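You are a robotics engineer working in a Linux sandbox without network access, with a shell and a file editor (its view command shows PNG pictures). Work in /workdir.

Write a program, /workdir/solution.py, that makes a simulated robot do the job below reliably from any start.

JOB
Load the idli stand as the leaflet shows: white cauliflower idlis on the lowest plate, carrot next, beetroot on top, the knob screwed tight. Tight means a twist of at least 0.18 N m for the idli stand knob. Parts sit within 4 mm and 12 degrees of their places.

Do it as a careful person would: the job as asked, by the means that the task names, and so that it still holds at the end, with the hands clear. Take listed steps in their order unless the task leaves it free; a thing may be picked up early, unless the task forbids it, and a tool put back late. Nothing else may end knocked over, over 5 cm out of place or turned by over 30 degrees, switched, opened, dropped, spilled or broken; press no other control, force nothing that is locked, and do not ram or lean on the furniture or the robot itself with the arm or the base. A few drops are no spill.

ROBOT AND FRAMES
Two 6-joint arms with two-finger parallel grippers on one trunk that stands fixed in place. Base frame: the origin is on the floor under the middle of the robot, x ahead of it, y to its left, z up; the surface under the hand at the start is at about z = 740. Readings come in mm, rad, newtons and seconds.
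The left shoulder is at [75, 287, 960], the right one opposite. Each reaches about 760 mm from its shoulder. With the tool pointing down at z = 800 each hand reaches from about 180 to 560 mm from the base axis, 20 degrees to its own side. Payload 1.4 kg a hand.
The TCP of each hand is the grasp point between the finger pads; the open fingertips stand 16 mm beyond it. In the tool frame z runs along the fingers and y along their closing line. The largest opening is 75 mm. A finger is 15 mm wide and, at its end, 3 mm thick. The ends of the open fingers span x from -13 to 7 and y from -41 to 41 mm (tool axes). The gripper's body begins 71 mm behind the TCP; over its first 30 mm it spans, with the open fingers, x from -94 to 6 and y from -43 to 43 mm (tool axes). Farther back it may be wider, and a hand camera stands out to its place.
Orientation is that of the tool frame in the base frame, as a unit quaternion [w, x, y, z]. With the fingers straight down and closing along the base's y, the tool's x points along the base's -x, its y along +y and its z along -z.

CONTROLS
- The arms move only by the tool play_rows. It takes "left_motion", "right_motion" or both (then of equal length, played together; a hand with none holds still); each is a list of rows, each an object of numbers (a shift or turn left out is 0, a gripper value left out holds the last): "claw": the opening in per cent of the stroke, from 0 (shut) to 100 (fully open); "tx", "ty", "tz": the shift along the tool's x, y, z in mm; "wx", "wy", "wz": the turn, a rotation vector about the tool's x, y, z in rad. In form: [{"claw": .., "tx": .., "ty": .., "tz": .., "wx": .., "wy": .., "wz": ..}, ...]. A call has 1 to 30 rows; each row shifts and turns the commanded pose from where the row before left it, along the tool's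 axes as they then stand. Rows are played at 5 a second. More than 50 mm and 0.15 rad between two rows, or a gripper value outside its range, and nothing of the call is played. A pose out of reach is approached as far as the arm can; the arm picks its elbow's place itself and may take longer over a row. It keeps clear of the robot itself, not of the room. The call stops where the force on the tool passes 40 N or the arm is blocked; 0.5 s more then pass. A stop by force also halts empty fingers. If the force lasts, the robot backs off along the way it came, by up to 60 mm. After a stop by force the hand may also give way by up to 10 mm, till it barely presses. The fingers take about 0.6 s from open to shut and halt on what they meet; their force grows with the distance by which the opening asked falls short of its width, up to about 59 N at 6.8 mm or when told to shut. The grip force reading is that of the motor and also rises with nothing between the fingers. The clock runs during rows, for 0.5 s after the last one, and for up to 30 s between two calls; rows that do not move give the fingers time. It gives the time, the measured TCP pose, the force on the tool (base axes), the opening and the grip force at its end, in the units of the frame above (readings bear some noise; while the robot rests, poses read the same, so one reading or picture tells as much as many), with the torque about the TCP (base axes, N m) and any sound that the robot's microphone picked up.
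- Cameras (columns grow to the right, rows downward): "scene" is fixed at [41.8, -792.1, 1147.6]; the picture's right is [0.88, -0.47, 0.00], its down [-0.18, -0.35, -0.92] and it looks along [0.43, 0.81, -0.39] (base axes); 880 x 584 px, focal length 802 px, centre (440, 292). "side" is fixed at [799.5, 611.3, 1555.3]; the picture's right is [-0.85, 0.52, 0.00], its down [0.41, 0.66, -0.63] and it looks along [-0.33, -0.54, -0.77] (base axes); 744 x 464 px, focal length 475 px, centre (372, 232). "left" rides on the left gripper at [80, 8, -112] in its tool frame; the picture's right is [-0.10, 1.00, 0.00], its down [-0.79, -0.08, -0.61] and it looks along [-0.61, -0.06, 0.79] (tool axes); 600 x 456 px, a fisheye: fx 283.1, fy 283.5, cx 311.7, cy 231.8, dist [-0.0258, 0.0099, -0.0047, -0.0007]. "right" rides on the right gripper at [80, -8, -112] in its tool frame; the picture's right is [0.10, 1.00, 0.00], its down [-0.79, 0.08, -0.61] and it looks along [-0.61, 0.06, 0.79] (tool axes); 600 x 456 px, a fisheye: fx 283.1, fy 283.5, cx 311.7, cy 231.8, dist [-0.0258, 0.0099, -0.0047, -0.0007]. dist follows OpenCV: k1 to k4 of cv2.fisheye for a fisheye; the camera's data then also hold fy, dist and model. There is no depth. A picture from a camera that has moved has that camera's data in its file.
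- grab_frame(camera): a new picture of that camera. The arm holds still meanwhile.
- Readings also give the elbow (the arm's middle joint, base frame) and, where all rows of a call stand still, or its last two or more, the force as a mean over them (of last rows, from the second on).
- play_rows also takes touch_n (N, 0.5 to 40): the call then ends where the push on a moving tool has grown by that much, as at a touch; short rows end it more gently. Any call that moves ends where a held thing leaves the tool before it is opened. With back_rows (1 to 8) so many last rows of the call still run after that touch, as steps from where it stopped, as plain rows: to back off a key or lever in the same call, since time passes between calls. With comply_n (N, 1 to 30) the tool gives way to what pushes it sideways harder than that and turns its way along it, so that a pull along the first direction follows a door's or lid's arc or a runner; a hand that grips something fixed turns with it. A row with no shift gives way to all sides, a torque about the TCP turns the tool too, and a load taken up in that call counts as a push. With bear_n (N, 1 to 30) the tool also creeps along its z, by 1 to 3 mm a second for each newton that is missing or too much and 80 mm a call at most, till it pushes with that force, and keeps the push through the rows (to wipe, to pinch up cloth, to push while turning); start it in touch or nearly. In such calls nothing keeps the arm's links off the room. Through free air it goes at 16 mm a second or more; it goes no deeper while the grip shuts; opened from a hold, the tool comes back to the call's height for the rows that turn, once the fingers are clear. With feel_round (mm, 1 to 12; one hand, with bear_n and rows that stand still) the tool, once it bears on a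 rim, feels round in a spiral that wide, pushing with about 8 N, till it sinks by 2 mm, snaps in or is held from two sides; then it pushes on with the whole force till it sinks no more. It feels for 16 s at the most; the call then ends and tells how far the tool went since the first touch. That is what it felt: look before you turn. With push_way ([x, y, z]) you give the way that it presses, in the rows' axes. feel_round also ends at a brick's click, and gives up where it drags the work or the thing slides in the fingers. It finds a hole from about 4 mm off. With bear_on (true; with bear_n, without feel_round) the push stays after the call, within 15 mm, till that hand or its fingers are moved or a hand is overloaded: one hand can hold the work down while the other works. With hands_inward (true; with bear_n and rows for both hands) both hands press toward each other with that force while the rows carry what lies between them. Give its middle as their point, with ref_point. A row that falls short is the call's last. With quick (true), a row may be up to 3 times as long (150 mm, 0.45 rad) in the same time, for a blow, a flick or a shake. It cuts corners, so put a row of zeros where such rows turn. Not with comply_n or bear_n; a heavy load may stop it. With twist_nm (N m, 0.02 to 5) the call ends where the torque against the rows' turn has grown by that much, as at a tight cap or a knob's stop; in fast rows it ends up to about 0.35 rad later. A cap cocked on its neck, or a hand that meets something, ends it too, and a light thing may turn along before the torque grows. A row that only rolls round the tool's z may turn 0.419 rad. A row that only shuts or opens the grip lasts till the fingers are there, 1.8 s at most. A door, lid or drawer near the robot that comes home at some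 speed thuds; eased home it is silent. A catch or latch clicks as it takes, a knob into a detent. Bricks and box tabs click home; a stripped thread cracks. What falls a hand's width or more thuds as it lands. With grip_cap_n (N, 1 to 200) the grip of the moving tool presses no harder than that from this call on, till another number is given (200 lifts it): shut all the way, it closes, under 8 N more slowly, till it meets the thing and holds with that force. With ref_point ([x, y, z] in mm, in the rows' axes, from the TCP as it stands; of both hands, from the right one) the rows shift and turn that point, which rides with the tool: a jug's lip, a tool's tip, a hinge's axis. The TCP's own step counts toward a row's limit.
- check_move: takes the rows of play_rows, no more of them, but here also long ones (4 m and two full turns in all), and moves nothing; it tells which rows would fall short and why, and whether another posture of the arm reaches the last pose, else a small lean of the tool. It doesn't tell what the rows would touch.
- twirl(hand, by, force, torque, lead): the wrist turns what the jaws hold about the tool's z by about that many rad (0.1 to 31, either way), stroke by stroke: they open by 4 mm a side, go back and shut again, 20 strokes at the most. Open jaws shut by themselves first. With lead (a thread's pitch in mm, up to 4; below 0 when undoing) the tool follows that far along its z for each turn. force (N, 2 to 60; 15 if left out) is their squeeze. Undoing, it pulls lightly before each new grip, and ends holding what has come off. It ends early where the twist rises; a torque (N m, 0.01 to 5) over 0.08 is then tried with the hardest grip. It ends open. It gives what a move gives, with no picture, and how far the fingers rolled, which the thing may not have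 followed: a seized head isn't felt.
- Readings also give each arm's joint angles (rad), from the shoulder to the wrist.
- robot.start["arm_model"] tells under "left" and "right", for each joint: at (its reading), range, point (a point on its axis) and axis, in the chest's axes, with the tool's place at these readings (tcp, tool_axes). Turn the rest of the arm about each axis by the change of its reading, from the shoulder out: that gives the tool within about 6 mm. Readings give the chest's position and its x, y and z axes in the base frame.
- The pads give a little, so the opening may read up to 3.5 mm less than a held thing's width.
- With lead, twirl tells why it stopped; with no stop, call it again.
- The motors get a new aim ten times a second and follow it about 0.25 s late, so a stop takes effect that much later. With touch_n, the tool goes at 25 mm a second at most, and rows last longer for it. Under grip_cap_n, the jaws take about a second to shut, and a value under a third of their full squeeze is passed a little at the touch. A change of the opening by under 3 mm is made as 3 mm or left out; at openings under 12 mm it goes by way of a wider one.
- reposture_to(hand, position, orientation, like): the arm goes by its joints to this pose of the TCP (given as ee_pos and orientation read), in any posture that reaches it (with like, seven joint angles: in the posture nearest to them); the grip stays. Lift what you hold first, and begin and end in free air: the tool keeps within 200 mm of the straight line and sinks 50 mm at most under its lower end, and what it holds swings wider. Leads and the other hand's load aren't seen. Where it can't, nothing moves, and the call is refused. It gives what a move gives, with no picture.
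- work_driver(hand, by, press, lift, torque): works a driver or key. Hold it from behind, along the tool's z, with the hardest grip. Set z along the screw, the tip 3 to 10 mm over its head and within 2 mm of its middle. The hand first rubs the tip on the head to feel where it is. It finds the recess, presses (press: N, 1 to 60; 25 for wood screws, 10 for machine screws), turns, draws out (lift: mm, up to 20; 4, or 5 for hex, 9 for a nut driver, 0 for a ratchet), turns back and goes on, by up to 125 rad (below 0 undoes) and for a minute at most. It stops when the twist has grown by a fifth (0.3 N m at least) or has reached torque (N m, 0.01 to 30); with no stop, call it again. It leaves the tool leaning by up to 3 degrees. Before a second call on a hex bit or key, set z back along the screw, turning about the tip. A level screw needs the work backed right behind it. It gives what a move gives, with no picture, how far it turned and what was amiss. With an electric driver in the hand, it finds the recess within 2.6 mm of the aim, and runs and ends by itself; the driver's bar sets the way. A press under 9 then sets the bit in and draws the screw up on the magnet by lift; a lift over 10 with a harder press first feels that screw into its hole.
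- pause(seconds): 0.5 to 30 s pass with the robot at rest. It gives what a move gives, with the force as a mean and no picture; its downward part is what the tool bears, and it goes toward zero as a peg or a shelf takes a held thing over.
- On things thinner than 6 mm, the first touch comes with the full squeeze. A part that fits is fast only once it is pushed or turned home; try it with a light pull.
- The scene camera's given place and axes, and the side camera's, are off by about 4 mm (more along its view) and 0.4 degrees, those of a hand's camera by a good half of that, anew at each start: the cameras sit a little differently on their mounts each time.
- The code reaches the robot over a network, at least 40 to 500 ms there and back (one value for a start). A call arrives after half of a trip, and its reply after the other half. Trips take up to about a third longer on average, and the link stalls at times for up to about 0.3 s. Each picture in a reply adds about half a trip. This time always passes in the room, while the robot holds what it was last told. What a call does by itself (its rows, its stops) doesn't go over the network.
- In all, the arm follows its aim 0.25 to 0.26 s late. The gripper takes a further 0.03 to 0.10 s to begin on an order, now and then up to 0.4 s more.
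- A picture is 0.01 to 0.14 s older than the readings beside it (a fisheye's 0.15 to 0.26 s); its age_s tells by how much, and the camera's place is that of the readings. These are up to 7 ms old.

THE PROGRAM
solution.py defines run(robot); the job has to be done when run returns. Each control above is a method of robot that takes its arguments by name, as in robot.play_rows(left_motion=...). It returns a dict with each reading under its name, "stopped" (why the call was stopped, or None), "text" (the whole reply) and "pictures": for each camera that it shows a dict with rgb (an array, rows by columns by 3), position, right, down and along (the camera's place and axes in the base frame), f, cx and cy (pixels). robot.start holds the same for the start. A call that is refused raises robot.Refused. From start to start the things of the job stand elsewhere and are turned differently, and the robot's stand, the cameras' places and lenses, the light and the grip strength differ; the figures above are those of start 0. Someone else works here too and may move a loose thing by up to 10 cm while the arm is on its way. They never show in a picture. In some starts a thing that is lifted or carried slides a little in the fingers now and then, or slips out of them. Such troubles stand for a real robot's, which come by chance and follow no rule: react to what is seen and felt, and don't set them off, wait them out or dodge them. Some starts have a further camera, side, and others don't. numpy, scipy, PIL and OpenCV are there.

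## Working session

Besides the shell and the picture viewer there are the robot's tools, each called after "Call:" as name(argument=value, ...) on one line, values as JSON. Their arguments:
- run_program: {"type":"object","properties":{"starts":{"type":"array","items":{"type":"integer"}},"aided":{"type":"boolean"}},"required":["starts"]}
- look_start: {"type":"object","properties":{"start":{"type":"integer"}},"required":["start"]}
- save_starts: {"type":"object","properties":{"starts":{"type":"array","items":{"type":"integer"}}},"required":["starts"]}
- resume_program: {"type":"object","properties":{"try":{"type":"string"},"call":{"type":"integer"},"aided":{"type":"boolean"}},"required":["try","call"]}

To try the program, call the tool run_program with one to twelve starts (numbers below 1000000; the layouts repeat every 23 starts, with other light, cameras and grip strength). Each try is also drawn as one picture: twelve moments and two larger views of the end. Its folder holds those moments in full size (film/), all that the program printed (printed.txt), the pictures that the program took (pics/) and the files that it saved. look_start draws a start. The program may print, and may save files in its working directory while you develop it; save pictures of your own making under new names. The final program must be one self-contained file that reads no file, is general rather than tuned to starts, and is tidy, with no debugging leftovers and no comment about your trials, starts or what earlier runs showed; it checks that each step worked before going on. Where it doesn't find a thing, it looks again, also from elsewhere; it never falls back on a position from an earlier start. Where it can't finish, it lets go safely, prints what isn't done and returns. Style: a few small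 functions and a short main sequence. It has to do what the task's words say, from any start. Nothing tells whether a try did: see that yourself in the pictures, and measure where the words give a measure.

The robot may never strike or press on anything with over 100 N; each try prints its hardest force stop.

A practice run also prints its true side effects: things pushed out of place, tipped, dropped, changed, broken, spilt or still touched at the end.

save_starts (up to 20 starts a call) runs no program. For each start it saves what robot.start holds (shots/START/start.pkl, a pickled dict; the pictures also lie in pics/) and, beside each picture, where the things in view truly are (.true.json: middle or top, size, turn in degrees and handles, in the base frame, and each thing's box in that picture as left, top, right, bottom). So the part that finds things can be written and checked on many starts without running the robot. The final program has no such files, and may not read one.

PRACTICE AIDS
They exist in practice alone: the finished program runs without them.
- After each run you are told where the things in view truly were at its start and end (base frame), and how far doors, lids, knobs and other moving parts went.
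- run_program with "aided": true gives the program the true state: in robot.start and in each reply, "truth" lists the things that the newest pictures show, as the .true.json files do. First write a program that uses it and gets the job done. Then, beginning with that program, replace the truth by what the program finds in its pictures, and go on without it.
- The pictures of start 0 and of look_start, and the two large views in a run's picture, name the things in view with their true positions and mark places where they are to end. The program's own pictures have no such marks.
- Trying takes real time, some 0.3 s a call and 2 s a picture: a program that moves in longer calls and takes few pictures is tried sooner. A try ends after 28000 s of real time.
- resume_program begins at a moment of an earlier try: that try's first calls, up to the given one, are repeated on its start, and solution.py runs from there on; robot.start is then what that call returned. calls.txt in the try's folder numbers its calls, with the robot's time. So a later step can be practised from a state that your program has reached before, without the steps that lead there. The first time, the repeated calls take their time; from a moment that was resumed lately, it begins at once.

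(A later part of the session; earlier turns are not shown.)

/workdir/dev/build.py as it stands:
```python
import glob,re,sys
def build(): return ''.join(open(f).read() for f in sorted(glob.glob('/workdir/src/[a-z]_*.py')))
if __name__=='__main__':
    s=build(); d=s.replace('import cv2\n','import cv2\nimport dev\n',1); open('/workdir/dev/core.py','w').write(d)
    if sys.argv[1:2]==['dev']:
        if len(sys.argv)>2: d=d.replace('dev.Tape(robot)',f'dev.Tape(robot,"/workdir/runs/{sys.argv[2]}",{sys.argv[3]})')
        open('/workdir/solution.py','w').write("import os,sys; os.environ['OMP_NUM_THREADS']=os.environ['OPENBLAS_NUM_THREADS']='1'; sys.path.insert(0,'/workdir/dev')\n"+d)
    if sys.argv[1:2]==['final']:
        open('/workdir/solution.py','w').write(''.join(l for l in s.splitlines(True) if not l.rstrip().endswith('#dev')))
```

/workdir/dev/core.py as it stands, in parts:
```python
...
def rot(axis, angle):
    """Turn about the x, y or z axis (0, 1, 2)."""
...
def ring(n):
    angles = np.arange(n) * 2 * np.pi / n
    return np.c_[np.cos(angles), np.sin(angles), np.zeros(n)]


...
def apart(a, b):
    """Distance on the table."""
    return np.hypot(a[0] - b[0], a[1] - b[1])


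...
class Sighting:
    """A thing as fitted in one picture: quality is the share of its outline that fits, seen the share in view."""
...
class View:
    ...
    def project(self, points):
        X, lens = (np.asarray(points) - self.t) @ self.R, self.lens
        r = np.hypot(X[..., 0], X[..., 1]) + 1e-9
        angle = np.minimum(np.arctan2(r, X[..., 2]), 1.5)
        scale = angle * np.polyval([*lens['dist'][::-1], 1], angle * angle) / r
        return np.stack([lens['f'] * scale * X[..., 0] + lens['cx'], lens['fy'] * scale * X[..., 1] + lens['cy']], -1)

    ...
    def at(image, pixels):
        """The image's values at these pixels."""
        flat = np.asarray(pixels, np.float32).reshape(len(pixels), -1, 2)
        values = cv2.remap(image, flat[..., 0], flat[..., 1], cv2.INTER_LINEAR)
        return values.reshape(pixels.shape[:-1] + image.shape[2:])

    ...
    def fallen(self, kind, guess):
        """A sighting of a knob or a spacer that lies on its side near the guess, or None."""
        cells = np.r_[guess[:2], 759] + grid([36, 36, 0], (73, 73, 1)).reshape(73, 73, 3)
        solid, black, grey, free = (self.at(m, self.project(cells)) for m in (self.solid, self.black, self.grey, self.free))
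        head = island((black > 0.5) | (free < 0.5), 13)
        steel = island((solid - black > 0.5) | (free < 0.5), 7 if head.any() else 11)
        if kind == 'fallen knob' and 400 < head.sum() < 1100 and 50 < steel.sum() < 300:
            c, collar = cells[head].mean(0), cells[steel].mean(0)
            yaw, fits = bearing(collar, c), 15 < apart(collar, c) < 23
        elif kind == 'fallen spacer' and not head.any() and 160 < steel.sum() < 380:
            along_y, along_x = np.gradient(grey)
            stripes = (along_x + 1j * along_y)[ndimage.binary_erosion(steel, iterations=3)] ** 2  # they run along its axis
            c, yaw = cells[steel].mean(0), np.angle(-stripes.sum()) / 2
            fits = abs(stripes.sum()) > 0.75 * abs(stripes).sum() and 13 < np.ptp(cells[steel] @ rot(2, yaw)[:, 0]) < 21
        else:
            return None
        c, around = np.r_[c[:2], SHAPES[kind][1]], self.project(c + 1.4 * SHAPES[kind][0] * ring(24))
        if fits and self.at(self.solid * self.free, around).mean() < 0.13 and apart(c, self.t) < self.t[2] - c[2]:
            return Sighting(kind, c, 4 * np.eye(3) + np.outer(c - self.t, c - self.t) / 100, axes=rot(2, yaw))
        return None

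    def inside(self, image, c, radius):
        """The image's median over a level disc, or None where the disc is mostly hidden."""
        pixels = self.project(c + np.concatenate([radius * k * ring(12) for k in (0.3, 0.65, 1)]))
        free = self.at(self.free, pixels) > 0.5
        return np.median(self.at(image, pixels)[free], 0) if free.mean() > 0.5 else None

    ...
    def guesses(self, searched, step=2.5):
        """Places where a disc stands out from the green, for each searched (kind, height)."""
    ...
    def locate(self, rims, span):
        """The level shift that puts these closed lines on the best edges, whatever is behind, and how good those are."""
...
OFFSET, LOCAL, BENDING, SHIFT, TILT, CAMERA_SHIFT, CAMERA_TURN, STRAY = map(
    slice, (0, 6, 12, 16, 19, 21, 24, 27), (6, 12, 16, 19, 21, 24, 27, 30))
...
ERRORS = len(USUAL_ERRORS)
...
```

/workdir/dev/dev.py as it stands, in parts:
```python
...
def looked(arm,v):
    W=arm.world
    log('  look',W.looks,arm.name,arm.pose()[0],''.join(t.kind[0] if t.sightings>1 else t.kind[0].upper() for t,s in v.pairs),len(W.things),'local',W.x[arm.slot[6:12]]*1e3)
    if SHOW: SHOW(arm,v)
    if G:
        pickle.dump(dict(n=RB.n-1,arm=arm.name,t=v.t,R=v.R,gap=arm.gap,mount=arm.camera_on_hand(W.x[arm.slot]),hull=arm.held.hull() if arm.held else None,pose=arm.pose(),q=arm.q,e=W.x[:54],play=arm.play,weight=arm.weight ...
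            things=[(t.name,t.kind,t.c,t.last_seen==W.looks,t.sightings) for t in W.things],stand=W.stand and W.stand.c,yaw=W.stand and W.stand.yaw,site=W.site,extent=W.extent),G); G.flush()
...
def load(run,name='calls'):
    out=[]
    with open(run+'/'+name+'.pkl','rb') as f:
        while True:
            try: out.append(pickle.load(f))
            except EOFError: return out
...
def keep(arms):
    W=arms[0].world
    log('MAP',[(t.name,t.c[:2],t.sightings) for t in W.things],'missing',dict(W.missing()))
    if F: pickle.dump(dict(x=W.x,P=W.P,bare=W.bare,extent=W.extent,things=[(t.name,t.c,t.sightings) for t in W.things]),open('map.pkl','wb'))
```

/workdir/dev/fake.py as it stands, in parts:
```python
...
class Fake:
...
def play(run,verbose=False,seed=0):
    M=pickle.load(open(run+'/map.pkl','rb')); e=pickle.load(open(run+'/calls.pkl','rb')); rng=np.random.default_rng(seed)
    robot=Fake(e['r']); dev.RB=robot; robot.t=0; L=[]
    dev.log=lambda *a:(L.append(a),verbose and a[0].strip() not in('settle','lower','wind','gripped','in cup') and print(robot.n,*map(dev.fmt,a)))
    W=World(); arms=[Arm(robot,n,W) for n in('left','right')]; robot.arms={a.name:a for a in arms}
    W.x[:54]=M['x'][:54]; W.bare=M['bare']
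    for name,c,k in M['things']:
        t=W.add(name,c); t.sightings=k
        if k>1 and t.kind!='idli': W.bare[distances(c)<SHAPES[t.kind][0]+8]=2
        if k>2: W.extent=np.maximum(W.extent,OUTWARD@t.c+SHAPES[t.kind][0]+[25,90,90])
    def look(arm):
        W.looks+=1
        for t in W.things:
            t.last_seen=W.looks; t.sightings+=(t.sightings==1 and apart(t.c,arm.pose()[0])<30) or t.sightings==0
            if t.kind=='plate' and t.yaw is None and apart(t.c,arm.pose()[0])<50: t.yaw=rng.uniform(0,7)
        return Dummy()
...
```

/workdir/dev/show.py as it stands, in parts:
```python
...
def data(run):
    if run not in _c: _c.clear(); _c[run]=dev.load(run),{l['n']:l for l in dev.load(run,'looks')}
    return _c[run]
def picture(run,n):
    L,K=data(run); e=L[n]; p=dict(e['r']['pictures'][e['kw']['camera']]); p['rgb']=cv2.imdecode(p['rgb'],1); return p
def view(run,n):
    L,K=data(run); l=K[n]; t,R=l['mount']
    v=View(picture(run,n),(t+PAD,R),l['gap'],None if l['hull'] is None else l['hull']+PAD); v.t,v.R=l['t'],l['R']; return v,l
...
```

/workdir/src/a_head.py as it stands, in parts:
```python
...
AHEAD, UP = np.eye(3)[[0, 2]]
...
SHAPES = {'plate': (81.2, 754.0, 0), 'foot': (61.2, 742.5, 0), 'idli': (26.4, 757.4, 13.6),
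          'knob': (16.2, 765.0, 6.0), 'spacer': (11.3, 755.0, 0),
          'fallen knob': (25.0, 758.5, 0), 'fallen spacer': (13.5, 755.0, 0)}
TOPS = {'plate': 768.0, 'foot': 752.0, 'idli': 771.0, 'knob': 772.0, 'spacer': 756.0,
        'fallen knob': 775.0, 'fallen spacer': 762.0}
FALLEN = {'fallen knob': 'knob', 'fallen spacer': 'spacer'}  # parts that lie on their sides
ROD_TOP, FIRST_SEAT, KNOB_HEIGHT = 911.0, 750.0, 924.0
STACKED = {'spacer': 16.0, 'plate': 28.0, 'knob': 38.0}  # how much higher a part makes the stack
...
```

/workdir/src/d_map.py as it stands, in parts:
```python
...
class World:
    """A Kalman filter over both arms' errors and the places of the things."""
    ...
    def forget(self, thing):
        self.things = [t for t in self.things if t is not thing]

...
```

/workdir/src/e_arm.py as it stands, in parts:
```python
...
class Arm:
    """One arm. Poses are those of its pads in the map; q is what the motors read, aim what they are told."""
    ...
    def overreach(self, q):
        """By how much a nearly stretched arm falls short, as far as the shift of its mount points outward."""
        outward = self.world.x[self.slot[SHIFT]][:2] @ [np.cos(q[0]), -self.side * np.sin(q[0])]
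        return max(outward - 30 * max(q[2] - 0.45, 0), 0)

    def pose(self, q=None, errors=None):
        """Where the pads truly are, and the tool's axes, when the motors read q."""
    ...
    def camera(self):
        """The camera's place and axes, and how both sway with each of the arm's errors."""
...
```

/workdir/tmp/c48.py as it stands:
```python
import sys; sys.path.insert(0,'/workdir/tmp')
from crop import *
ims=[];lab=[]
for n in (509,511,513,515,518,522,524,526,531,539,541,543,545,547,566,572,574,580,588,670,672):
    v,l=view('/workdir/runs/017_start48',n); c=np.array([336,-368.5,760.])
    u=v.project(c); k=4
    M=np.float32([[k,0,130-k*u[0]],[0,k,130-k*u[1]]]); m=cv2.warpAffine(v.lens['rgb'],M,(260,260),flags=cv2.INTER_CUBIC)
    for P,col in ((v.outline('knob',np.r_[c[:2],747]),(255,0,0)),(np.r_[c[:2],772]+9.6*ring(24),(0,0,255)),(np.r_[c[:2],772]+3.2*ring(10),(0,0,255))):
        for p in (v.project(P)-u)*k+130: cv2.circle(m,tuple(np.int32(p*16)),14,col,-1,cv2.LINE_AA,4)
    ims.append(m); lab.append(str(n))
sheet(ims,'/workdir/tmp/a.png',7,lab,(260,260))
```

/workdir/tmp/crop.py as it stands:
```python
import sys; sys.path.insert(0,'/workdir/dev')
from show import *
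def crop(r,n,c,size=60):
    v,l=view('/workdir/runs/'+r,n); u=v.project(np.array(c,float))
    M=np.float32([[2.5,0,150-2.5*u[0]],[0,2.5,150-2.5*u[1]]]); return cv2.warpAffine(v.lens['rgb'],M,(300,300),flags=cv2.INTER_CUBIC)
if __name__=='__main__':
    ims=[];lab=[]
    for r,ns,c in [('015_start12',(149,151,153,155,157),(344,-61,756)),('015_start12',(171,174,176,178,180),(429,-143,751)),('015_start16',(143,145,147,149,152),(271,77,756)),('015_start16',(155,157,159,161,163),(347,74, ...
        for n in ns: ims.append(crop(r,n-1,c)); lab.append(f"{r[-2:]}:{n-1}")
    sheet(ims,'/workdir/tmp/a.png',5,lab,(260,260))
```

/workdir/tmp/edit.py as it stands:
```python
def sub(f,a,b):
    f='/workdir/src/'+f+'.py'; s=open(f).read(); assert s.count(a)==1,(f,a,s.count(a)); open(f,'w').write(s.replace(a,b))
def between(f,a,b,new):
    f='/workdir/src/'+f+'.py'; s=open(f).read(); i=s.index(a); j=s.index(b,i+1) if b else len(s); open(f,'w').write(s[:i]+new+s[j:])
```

```bash
cd /workdir && sed -i 's/e=W.x\[:54\]/e=W.x[:2*len(arm.slot)]/' dev/dev.py && python3 - <<'E'
import re
s=open('/workdir/dev/fake.py').read()
s=s.replace("W.x[:54]=M['x'][:54];","n0=len(M['x'])-3*M.get('slots',0) if 'errors' in M else 0; ne=M.get('errors',27); W.x[:ne]=M['x'][:ne]; W.x[ERRORS:ERRORS+ne]=M['x'][ne:2*ne];").replace("n0=len(M['x'])-3*M.get('slots',0) if 'errors' in M else 0; ","")
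open('/workdir/dev/fake.py','w').write(s)
s=open('/workdir/dev/dev.py').read()
s=s.replace("dict(x=W.x,P=W.P,","dict(errors=len(arms[0].slot),x=W.x,P=W.P,")
open('/workdir/dev/dev.py','w').write(s)
E
cat > tmp/reekf2.py <<'E'
"""reekf2.py LAW RUN N...: jumps of the pose at stretched postures under a law of overreach."""
import os; os.environ['OMP_NUM_THREADS']=os.environ['OPENBLAS_NUM_THREADS']='1'
import sys; sys.path.insert(0,'/workdir/dev')
from show import *
def outward(s,q): return s.world.x[s.slot[SHIFT]][:2]@[np.cos(q[0]),-s.side*np.sin(q[0])]
LAWS=dict(none=lambda s,q:0,old=lambda s,q:max(outward(s,q)-30*max(q[2]-.45,0),0),
 flat=lambda s,q:0.8*max(outward(s,q)-8,0)*np.clip((1.2-q[2])/.25,0,1),
 half=lambda s,q:0.5*max(outward(s,q),0)*np.clip((1.2-q[2])/.25,0,1))
for name,upto in zip(sys.argv[2::2],sys.argv[3::2]):
  run='/workdir/runs/'+name; L,K=data(run); upto=int(upto)
  for law in sys.argv[1].split(','):
    Arm.overreach=LAWS[law]
    class R: start=L[0]['r']
    W=World(); arms={s:Arm(R,s,W) for s in('left','right')}
    nud=[]; dev.log=lambda *a:a[0].strip() in('nudged','doubt arm') and nud.append(n); dev.looked=lambda *a:None
    last=None; J=[]
    for n,l in K.items():
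        if n>upto: break
        a=arms[l['arm']]; a.q,a.play,a.weight,a.gap=l['q'],l['play'],l['weight'],l['gap']
        if last is not None:
            for t in list(W.things):
                if t.sightings>1 and not any(x[0]==t.name and apart(x[2],t.c)<40 for x in l['things']): W.forget(t)
        last=l
        R.grab_frame=staticmethod(lambda camera:{'pictures':{camera:picture(run,n)}})
        before=a.pose()[0]; a.look()
        if W.looks>16: J.append((a.q[2],np.linalg.norm(a.pose()[0]-before),outward(a,a.q)))
    J=np.array(J); S=J[J[:,0]<1.25]
    print(name,law,'stretched',len(S),'rms %.2f max %.1f'%(np.sqrt((S[:,1]**2).mean()),S[:,1].max()),'others rms %.2f'%np.sqrt((J[J[:,0]>=1.25,1]**2).mean()),'outward',np.percentile(S[:,2],[10,50,90]),'nudged',nud,flush=True)
E
(python3 tmp/reekf2.py none,old,flat,half 017_start47 330 017_start56 400 > tmp/r1.txt 2>&1 &  python3 tmp/reekf2.py none,old,flat,half 016_start907 420 017_start58 400 > tmp/r2.txt 2>&1; wait); cat tmp/r1.txt tmp/r2.txt
```

```text
017_start47 none stretched 24 rms 4.38 max 11.9 others rms 2.29 outward [-16.5   1.3  21.3] nudged [220, 224, 226, 234, 241, 245, 247, 255, 262]
017_start47 old stretched 24 rms 5.39 max 11.2 others rms 0.87 outward [-17.1   3.3  21.9] nudged []
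017_start47 flat stretched 24 rms 4.60 max 10.3 others rms 0.85 outward [-17.    3.4  21.9] nudged []
017_start47 half stretched 24 rms 4.58 max 10.2 others rms 0.85 outward [-17.1   3.4  21.9] nudged []
017_start56 none stretched 22 rms 3.23 max 8.1 others rms 1.86 outward [-1.9  5.1 12.8] nudged []
017_start56 old stretched 22 rms 3.04 max 6.9 others rms 1.68 outward [-1.9  5.1 13.1] nudged []
017_start56 flat stretched 22 rms 3.30 max 7.9 others rms 1.19 outward [-1.   5.1 13.3] nudged []
017_start56 half stretched 22 rms 2.77 max 6.3 others rms 1.08 outward [-0.8  5.4 13.4] nudged []
016_start907 none stretched 18 rms 3.74 max 7.2 others rms 1.75 outward [-0.9  6.2 13.6] nudged [220, 222, 330]
016_start907 old stretched 18 rms 3.80 max 8.6 others rms 1.43 outward [-0.8  6.7 13.7] nudged [248, 330]
016_start907 flat stretched 18 rms 3.73 max 8.3 others rms 1.14 outward [-0.7  7.  13.9] nudged [238]
016_start907 half stretched 18 rms 4.29 max 13.1 others rms 1.04 outward [-0.7  7.3 14.2] nudged [238]
017_start58 none stretched 23 rms 1.51 max 2.4 others rms 1.05 outward [-1.7  4.3  8. ] nudged [261]
017_start58 old stretched 23 rms 1.50 max 2.4 others rms 1.05 outward [-1.7  4.3  8. ] nudged [261]
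017_start58 flat stretched 23 rms 1.47 max 2.3 others rms 1.04 outward [-1.7  4.3  8. ] nudged [261]
017_start58 half stretched 23 rms 1.66 max 3.1 others rms 1.03 outward [-1.9  4.6  8.6] nudged [261]
```

```bash
cd /workdir && sed -i "s|^ half=lambda| mid=lambda s,q:0.65*max(outward(s,q)-4,0)*np.clip((1.2-q[2])/.25,0,1),signed=lambda s,q:0.5*outward(s,q)*np.clip((1.2-q[2])/.25,0,1),\n half=lambda|" tmp/reekf2.py && sed -i "s|^for name,upto in zip|import core; core.ERROR_SPREAD[STRAY]=eval(os.environ.get('SP','[.6,.6,.15]'))\nfor name,upto in zip|" tmp/reekf2.py
(SP='[1,.8,.3]' python3 tmp/reekf2.py mid,half,signed 017_start47 330 017_start56 400 > tmp/r1.txt 2>&1 &  SP='[1,.8,.3]' python3 tmp/reekf2.py mid,half,signed 016_start907 420 017_start58 400 > tmp/r2.txt 2>&1; wait); cat tmp/r1.txt tmp/r2.txt
```

```text
017_start47 mid stretched 24 rms 4.61 max 10.3 others rms 0.85 outward [-16.9   3.4  21.8] nudged []
017_start47 half stretched 24 rms 4.62 max 10.3 others rms 0.85 outward [-17.    3.4  21.9] nudged []
017_start47 signed stretched 24 rms 5.31 max 10.3 others rms 0.84 outward [-16.8   3.3  21.9] nudged []
017_start56 mid stretched 22 rms 3.03 max 6.9 others rms 1.06 outward [-1.   5.2 13.5] nudged []
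017_start56 half stretched 22 rms 2.94 max 6.5 others rms 1.05 outward [-0.8  5.4 13.5] nudged []
017_start56 signed stretched 22 rms 2.95 max 6.5 others rms 1.05 outward [-0.9  5.4 13.5] nudged []
016_start907 mid stretched 18 rms 4.64 max 14.1 others rms 1.04 outward [-0.7  7.3 14.3] nudged [238]
016_start907 half stretched 18 rms 4.75 max 15.2 others rms 1.05 outward [-0.7  7.3 14.2] nudged [238]
016_start907 signed stretched 18 rms 4.76 max 15.2 others rms 1.05 outward [-0.7  7.3 14.2] nudged [238]
017_start58 mid stretched 23 rms 1.62 max 3.0 others rms 1.02 outward [-1.9  4.6  8.6] nudged [261]
017_start58 half stretched 23 rms 1.76 max 3.4 others rms 1.01 outward [-1.9  4.6  8.5] nudged [261]
017_start58 signed stretched 23 rms 1.83 max 3.4 others rms 1.00 outward [-1.9  4.6  8.5] nudged [261]
```

```bash
cd /workdir && python3 tmp/c48.py
```

```text
(no output)
```

View /workdir/tmp/a.png

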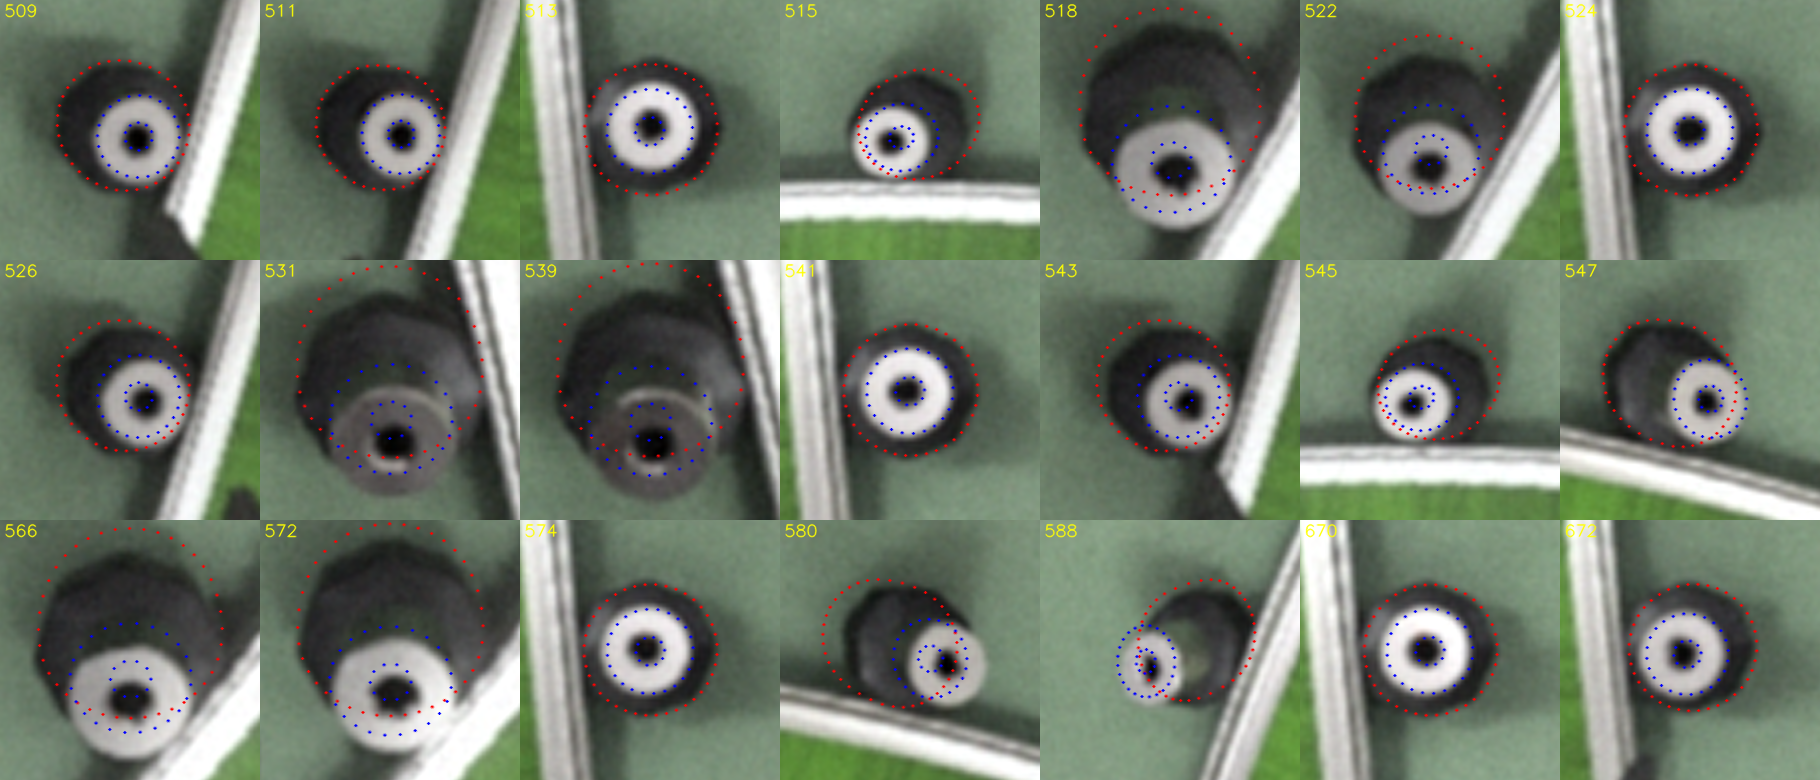

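```bash
cd /workdir && cat > tmp/e3.py <<'E'
import sys; sys.path.insert(0,'/workdir/tmp')
from edit import *
sub('e_arm',"return max(outward - 30 * max(q[2] - 0.45, 0), 0)","return 0.7 * max(outward - 6, 0) * min(max(1.2 - q[2], 0) / 0.25, 1)")
sub('a_head',"""          'fallen knob': (25.0, 758.5, 0), 'fallen spacer': (13.5, 755.0, 0)}""","""          'fallen knob': (25.0, 758.5, 0), 'fallen spacer': (13.5, 755.0, 0), 'upturned knob': (16.2, 762.0, 0)}""")
sub('a_head',"""        'fallen knob': 775.0, 'fallen spacer': 762.0}
FALLEN = {'fallen knob': 'knob', 'fallen spacer': 'spacer'}  # parts that lie on their sides
""","""        'fallen knob': 775.0, 'fallen spacer': 762.0, 'upturned knob': 774.0}
# Parts that have been dropped and do not stand upright, and what a swing of the hand makes of them.
FALLEN = {'fallen knob': 'knob', 'fallen spacer': 'spacer', 'upturned knob': 'fallen knob'}
""")
sub('c_view',"""    def inside(self, image, c, radius):""",'''    def upturned(self, guess):
        """A sighting of a knob that stands on its head near the guess, by its steel collar and bore; or None."""
        kind, height = 'upturned knob', TOPS['upturned knob']
        if apart(guess, self.t) > 1.3 * (self.t[2] - height):
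            return None
        top = np.r_[guess[:2], height]
        shift, score = self.locate([top + radius * ring(32) for radius in (10.7, 3)], 12)
        rings = self.project(top + shift + np.multiply.outer([0.8, 7, 13.5], ring(24)))
        bore, collar, _ = np.median(self.at(self.grey, rings), 1)
        head = self.at(self.black * self.free, rings[2]).mean()
        self.numbers = score, bore, collar, head  #dev
        if score > 0.6 and bore < 0.5 * collar and head > 0.3:
            return self.rough(kind, top + shift)
        return None

    def rough(self, kind, c, axes=None):
        """A sighting of a thing on the table that is known only by its direction from the camera."""
        c = np.r_[c[:2], SHAPES[kind][1]]
        return Sighting(kind, c, 4 * np.eye(3) + np.outer(c - self.t, c - self.t) / 100, axes=axes)

    def inside(self, image, c, radius):''')
sub('c_view',"""        c, around = np.r_[c[:2], SHAPES[kind][1]], self.project(c + 1.4 * SHAPES[kind][0] * ring(24))
        if fits and self.at(self.solid * self.free, around).mean() < 0.13 and apart(c, self.t) < self.t[2] - c[2]:
            return Sighting(kind, c, 4 * np.eye(3) + np.outer(c - self.t, c - self.t) / 100, axes=rot(2, yaw))
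""","""        around = self.at(self.solid * self.free, self.project(c + 1.4 * SHAPES[kind][0] * ring(24)))
        if fits and around.mean() < 0.13 and apart(c, self.t) < self.t[2] - c[2]:
            return self.rough(kind, c, rot(2, yaw))
""")
E
python3 tmp/e3.py && python3 dev/build.py && cat > tmp/t_up.py <<'E'
import sys,glob; sys.path.insert(0,'/workdir/dev')
from show import *
np.set_printoptions(precision=2,suppress=True,linewidth=200)
run='/workdir/runs/017_start48'; L,K=data(run)
for n in K:
    if 505<n<680:
        v,l=view(run,n); c=np.array([336,-368.5,765.])
        if apart(c,v.t)>2*(v.t[2]-765) or v.inside(v.grey,c,12) is None: continue
        gs=[g for k,g in v.guesses([('knob',765)]) if apart(g,c)<25]
        v.numbers=0; t0=time.time() if 0 else 0
        s=v.upturned(gs[0] if gs else c)
        print(n,'obl %.2f'%(apart(c,v.t)/(v.t[2]-774)),'guess',gs and (gs[0]-c)[:2],np.array(v.numbers),s and (s.c-c)[:2])
E
python3 tmp/t_up.py
```

```text
507 obl 0.40 guess [0.32 1.4 ] [0.84 0.24 1.71 0.56] [-0.79 -1.6 ]
509 obl 0.21 guess [ 2.63 -0.84] [0.93 0.06 1.19 0.65] [-1.19 -0.72]
511 obl 0.24 guess [2.75 1.85] [0.92 0.1  1.27 0.79] [-1.2 -0.5]
513 obl 0.02 guess [5.51 0.15] [0.94 0.13 1.46 0.94] [-1.2  -0.85]
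515 obl 0.27 guess [4.69 1.44] [0.93 0.16 1.4  0.55] [ 0.17 -2.21]
518 obl 0.48 guess [3.87 2.66] [0.86 0.17 1.21 0.34] [ 1.99 -0.93]
522 obl 0.37 guess [5.17 2.61] [0.89 0.16 1.08 0.48] [ 0.34 -3.28]
524 obl 0.02 guess [ 6.36 -0.57] [0.94 0.13 1.47 0.96] [-0.81  0.26]
526 obl 0.21 guess [3.97 0.35] [0.93 0.17 1.24 0.77] [ 0.68 -1.12]
528 obl 0.26 guess [5.89 0.32] [0.93 0.18 1.4  0.54] [ 0.42 -1.85]
531 obl 0.47 guess [6.22 0.65] [0.83 0.04 0.58 0.5 ] [-0.6  -3.06]
539 obl 0.50 guess [7.61 1.86] [0.83 0.04 0.52 0.5 ] [-0.27 -2.91]
541 obl 0.02 guess [ 7.21 -0.6 ] [0.94 0.15 1.48 0.96] [0.33 0.4 ]
543 obl 0.21 guess [4.49 0.58] [0.93 0.1  1.18 0.66] [ 1.79 -1.02]
545 obl 0.26 guess [4.31 0.11] [0.93 0.19 1.41 0.58] [ 1.08 -1.71]
547 obl 0.50 guess [ 5.32 -7.29] [0.92 0.13 1.36 0.48] [ 1.15 -2.06]
553 obl 0.77 guess [ 2.85 -6.64] [0.9  0.23 1.04 0.17] None
555 obl 0.76 guess [3.47 3.57] [0.89 0.22 1.08 0.17] None
566 obl 0.45 guess [3.94 3.24] [0.86 0.21 1.29 0.41] [ 2.23 -2.58]
572 obl 0.50 guess [2.5 3.1] [0.82 0.21 1.41 0.35] [ 1.96 -0.55]
574 obl 0.02 guess [5.86 0.53] [0.94 0.15 1.45 0.96] [ 0.45 -0.18]
576 obl 0.21 guess [ 3.56 -0.71] [0.92 0.17 1.19 0.57] [ 3.38 -1.71]
578 obl 0.26 guess [5.03 1.58] [0.93 0.21 1.41 0.55] [ 0.68 -2.07]
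580 obl 0.49 guess [ 5.08 -2.53] [0.92 0.08 1.37 0.47] [0.43 3.35]
586 obl 0.77 guess [-2.77  0.74] [0.89 0.2  1.05 0.2 ] None
588 obl 0.77 guess [] [0.9  0.18 1.08 0.14] None
632 obl 1.48 guess [  9.75 -15.17] 0 None
644 obl 1.50 guess [  8.65 -13.72] 0 None
668 obl 0.21 guess [ 4.17 -1.06] [0.92 0.12 1.19 0.65] [-0.42 -1.29]
670 obl 0.02 guess [7.02 1.51] [0.94 0.13 1.47 0.93] [0.61 0.1 ]
672 obl 0.10 guess [5.61 0.44] [0.93 0.12 1.26 0.82] [0.72 0.2 ]
675 obl 0.46 guess [3.91 4.66] [0.86 0.17 1.2  0.41] [ 2.44 -0.05]
679 obl 0.35 guess [5.35 2.77] [0.9  0.12 1.12 0.52] [ 1.76 -2.53]
```

```bash
cd /workdir && cat > tmp/e4.py <<'E'
import sys; sys.path.insert(0,'/workdir/tmp')
from edit import *
between('c_view',"    def upturned(self, guess):","    def rough(",'''    def upturned(self, guess):
        """A sighting of a knob that stands on its head near the guess, by its steel collar and bore; or None."""
        top = np.r_[guess[:2], TOPS['upturned knob']]
        if apart(top, self.t) > 1.3 * (self.t[2] - top[2]):
            return None
        shift, score = self.locate([top + radius * ring(32) for radius in (10.7, 3)], 12)
        bore, collar = (np.median(self.at(self.grey, self.project(top + shift + r * ring(24)))) for r in (0.8, 7))
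        head = self.at(self.black * self.free, self.project(top + shift + 13 * ring(24) - 22 * UP)).mean()
        self.numbers = score, bore, collar, head  #dev
        return self.rough('upturned knob', top + shift) if score > 0.7 and bore < 0.4 * collar and head > 0.4 else None

''')
E
python3 tmp/e4.py && python3 dev/build.py && python3 tmp/t_up.py | awk 'NR%2==0' && cat > tmp/t_up2.py <<'E'
import sys,glob; sys.path.insert(0,'/workdir/dev')
from show import *
import time
np.set_printoptions(precision=2,suppress=True,linewidth=200)
rows=[]; T=0;N=0
for run in sys.argv[1:]:
    L,K=data(run)
    for i,n in enumerate(K):
        if i>16 and i%6: continue
        v,l=view(run,n)
        for k,g in v.guesses([('knob',765)]):
            v.numbers=None; t0=time.time(); s=v.upturned(g); T+=time.time()-t0; N+=1
            if v.numbers is None: continue
            near=[x[0] for x in l['things'] if apart(x[2],g)<25]
            sc,b,c,h=v.numbers
            if s or (sc>.6 and b<.6*c and h>.25): print(run[-11:],n,near,np.array(v.numbers),bool(s))
print(N,T/N)
E
(python3 tmp/t_up2.py runs/016_* > tmp/r1.txt 2>&1 & python3 tmp/t_up2.py $(ls -d runs/017_* | grep -v 48) > tmp/r2.txt 2>&1; wait); tail -n 30 tmp/r1.txt tmp/r2.txt
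```

```text
509 obl 0.21 guess [ 2.63 -0.84] [0.93 0.06 1.19 0.69] [-1.19 -0.72]
513 obl 0.02 guess [5.51 0.15] [0.94 0.13 1.46 0.95] [-1.2  -0.85]
518 obl 0.48 guess [3.87 2.66] [0.86 0.17 1.21 0.73] [ 1.99 -0.93]
524 obl 0.02 guess [ 6.36 -0.57] [0.94 0.13 1.47 0.95] [-0.81  0.26]
528 obl 0.26 guess [5.89 0.32] [0.93 0.18 1.4  0.68] [ 0.42 -1.85]
539 obl 0.50 guess [7.61 1.86] [0.83 0.04 0.52 0.92] [-0.27 -2.91]
543 obl 0.21 guess [4.49 0.58] [0.93 0.1  1.18 0.7 ] [ 1.79 -1.02]
547 obl 0.50 guess [ 5.32 -7.29] [0.92 0.13 1.36 0.76] [ 1.15 -2.06]
555 obl 0.76 guess [3.47 3.57] [0.89 0.22 1.08 0.75] [ 2.18 -0.66]
572 obl 0.50 guess [2.5 3.1] [0.82 0.21 1.41 0.72] [ 1.96 -0.55]
576 obl 0.21 guess [ 3.56 -0.71] [0.92 0.17 1.19 0.74] [ 3.38 -1.71]
580 obl 0.49 guess [ 5.08 -2.53] [0.92 0.08 1.37 0.77] [0.43 3.35]
588 obl 0.77 guess [] [0.9  0.18 1.08 0.76] [ 3.65 -0.12]
644 obl 1.50 guess [  8.65 -13.72] 0 None
670 obl 0.02 guess [7.02 1.51] [0.94 0.13 1.47 0.94] [0.61 0.1 ]
675 obl 0.46 guess [3.91 4.66] [0.86 0.17 1.2  0.72] [ 2.44 -0.05]
==> tmp/r1.txt <==
016_start18 34 [] [0.68 0.16 0.65 0.44] False
016_start18 36 ['beetroot'] [0.62 0.23 0.39 0.34] False
016_start28 24 ['beetroot'] [0.7  0.18 0.34 0.25] False
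016_start28 28 [] [0.78 0.68 1.17 0.54] False
016_start28 283 ['beetroot'] [0.78 0.18 0.35 0.95] False
016_start30 42 [] [0.63 0.36 0.72 0.27] False
016_start34 197 ['beetroot'] [0.66 0.49 0.95 0.54] False
016_start38 34 [] [0.66 0.23 0.84 0.62] False
016_start38 34 [] [0.68 0.2  0.85 0.54] False
016_start38 38 [] [0.64 0.13 0.75 0.25] False
016_start38 331 ['spacer'] [0.65 0.37 1.28 0.27] False
016_start40 225 [] [0.64 0.26 0.73 0.27] False
016_start43 42 ['beetroot'] [0.61 0.26 0.45 0.33] False
016_start43 187 ['knob'] [0.72 0.29 1.18 0.87] True
16_start900 329 [] [0.69 0.58 1.15 0.27] False
16_start907 26 ['beetroot'] [0.71 0.15 0.26 0.29] False
16_start907 30 [] [0.85 0.75 1.25 1.  ] False
16_start907 30 ['beetroot'] [0.61 0.2  0.35 0.29] False
16_start907 36 [] [0.73 0.32 1.14 0.28] False
16_start907 649 ['spacer'] [0.65 0.07 0.61 0.27] False
16_start916 28 ['beetroot'] [0.67 0.22 0.38 0.29] False
6526 0.00783170800321569

==> tmp/r2.txt <==
017_start16 268 [] [0.67 0.7  1.39 0.28] False
017_start16 268 [] [0.68 0.46 1.01 0.49] False
017_start16 268 [] [0.71 0.42 1.21 0.44] True
017_start46 26 ['spacer'] [0.88 0.08 0.64 0.26] False
017_start46 382 ['spacer'] [0.72 0.22 0.77 0.27] False
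017_start47 34 [] [0.62 0.3  0.78 0.6 ] False
017_start47 75 ['beetroot'] [0.75 0.28 0.47 0.44] False
017_start47 172 [] [0.69 0.55 1.2  0.25] False
017_start49 26 ['spacer'] [0.84 0.1  0.57 0.31] False
017_start49 28 [] [0.7  0.4  1.07 0.29] False
017_start49 32 ['beetroot'] [0.61 0.15 0.32 0.26] False
017_start49 148 ['spacer'] [0.81 0.17 0.89 0.29] False
017_start52 32 ['beetroot'] [0.71 0.16 0.32 0.27] False
017_start54 203 [] [0.69 0.35 0.85 0.38] False
017_start55 28 ['spacer'] [0.87 0.24 1.11 0.37] False
017_start55 41 ['spacer'] [0.64 0.12 0.63 0.26] False
017_start55 41 ['spacer'] [0.64 0.12 0.63 0.26] False
017_start56 411 ['beetroot'] [0.67 0.17 0.29 0.27] False
017_start56 423 ['beetroot'] [0.63 0.17 0.31 0.27] False
017_start56 671 ['beetroot'] [0.63 0.18 0.31 0.25] False
017_start58 64 ['spacer'] [0.63 0.19 0.62 0.27] False
017_start58 302 ['beetroot'] [0.69 0.19 0.34 1.  ] False
017_start58 730 [] [0.61 0.12 0.32 0.36] False
017_start59 271 [] [0.66 0.47 0.8  0.36] False
6679 0.007356124753133857
```

```bash
cd /workdir && ls tmp/cup4*; python3 - <<'E'
import pickle,glob,numpy as np
np.set_printoptions(precision=3,suppress=True,linewidth=200)
R=np.concatenate([pickle.load(open(f,'rb')) for f in glob.glob('/workdir/tmp/cup4_*.pkl')])
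R=R[R[:,1]>.8]
for full in (0,1):
    S=R[R[:,0]==full]; print(full,len(S))
    for i,n in ((2,'score'),(5,'green'),(6,'std'),(7,'shift')): print('  ',n,np.percentile(S[:,i],[0,1,5,25,50,75,95,99,100]))
    print('  ratio',np.percentile(S[:,3]/S[:,4],[0,1,5,25,50,75,95,99,100]))
E
```

```text
tmp/cup4_016.pkl
tmp/cup4_017.pkl
0 82
   score [0.489 0.508 0.533 0.581 0.605 0.627 0.667 0.685 0.72 ]
   green [0.78  0.792 0.837 0.977 1.101 1.242 1.325 1.424 1.468]
   std [0.152 0.155 0.172 0.193 0.209 0.221 0.245 0.262 0.271]
   shift [0.708 0.784 1.178 1.604 1.961 2.662 7.634 9.071 9.616]
  ratio [0.962 0.963 0.97  0.982 0.997 1.01  1.024 1.032 1.035]
1 288
   score [0.457 0.5   0.592 0.64  0.671 0.698 0.736 0.773 0.806]
   green [1.2   1.208 1.239 1.333 1.376 1.443 1.569 1.599 1.648]
   std [0.001 0.001 0.008 0.026 0.039 0.046 0.057 0.065 0.08 ]
   shift [0.    0.058 0.13  0.326 0.599 0.921 2.385 4.943 5.841]
  ratio [0.902 0.912 0.92  0.948 0.99  1.02  1.076 1.097 1.134]
```

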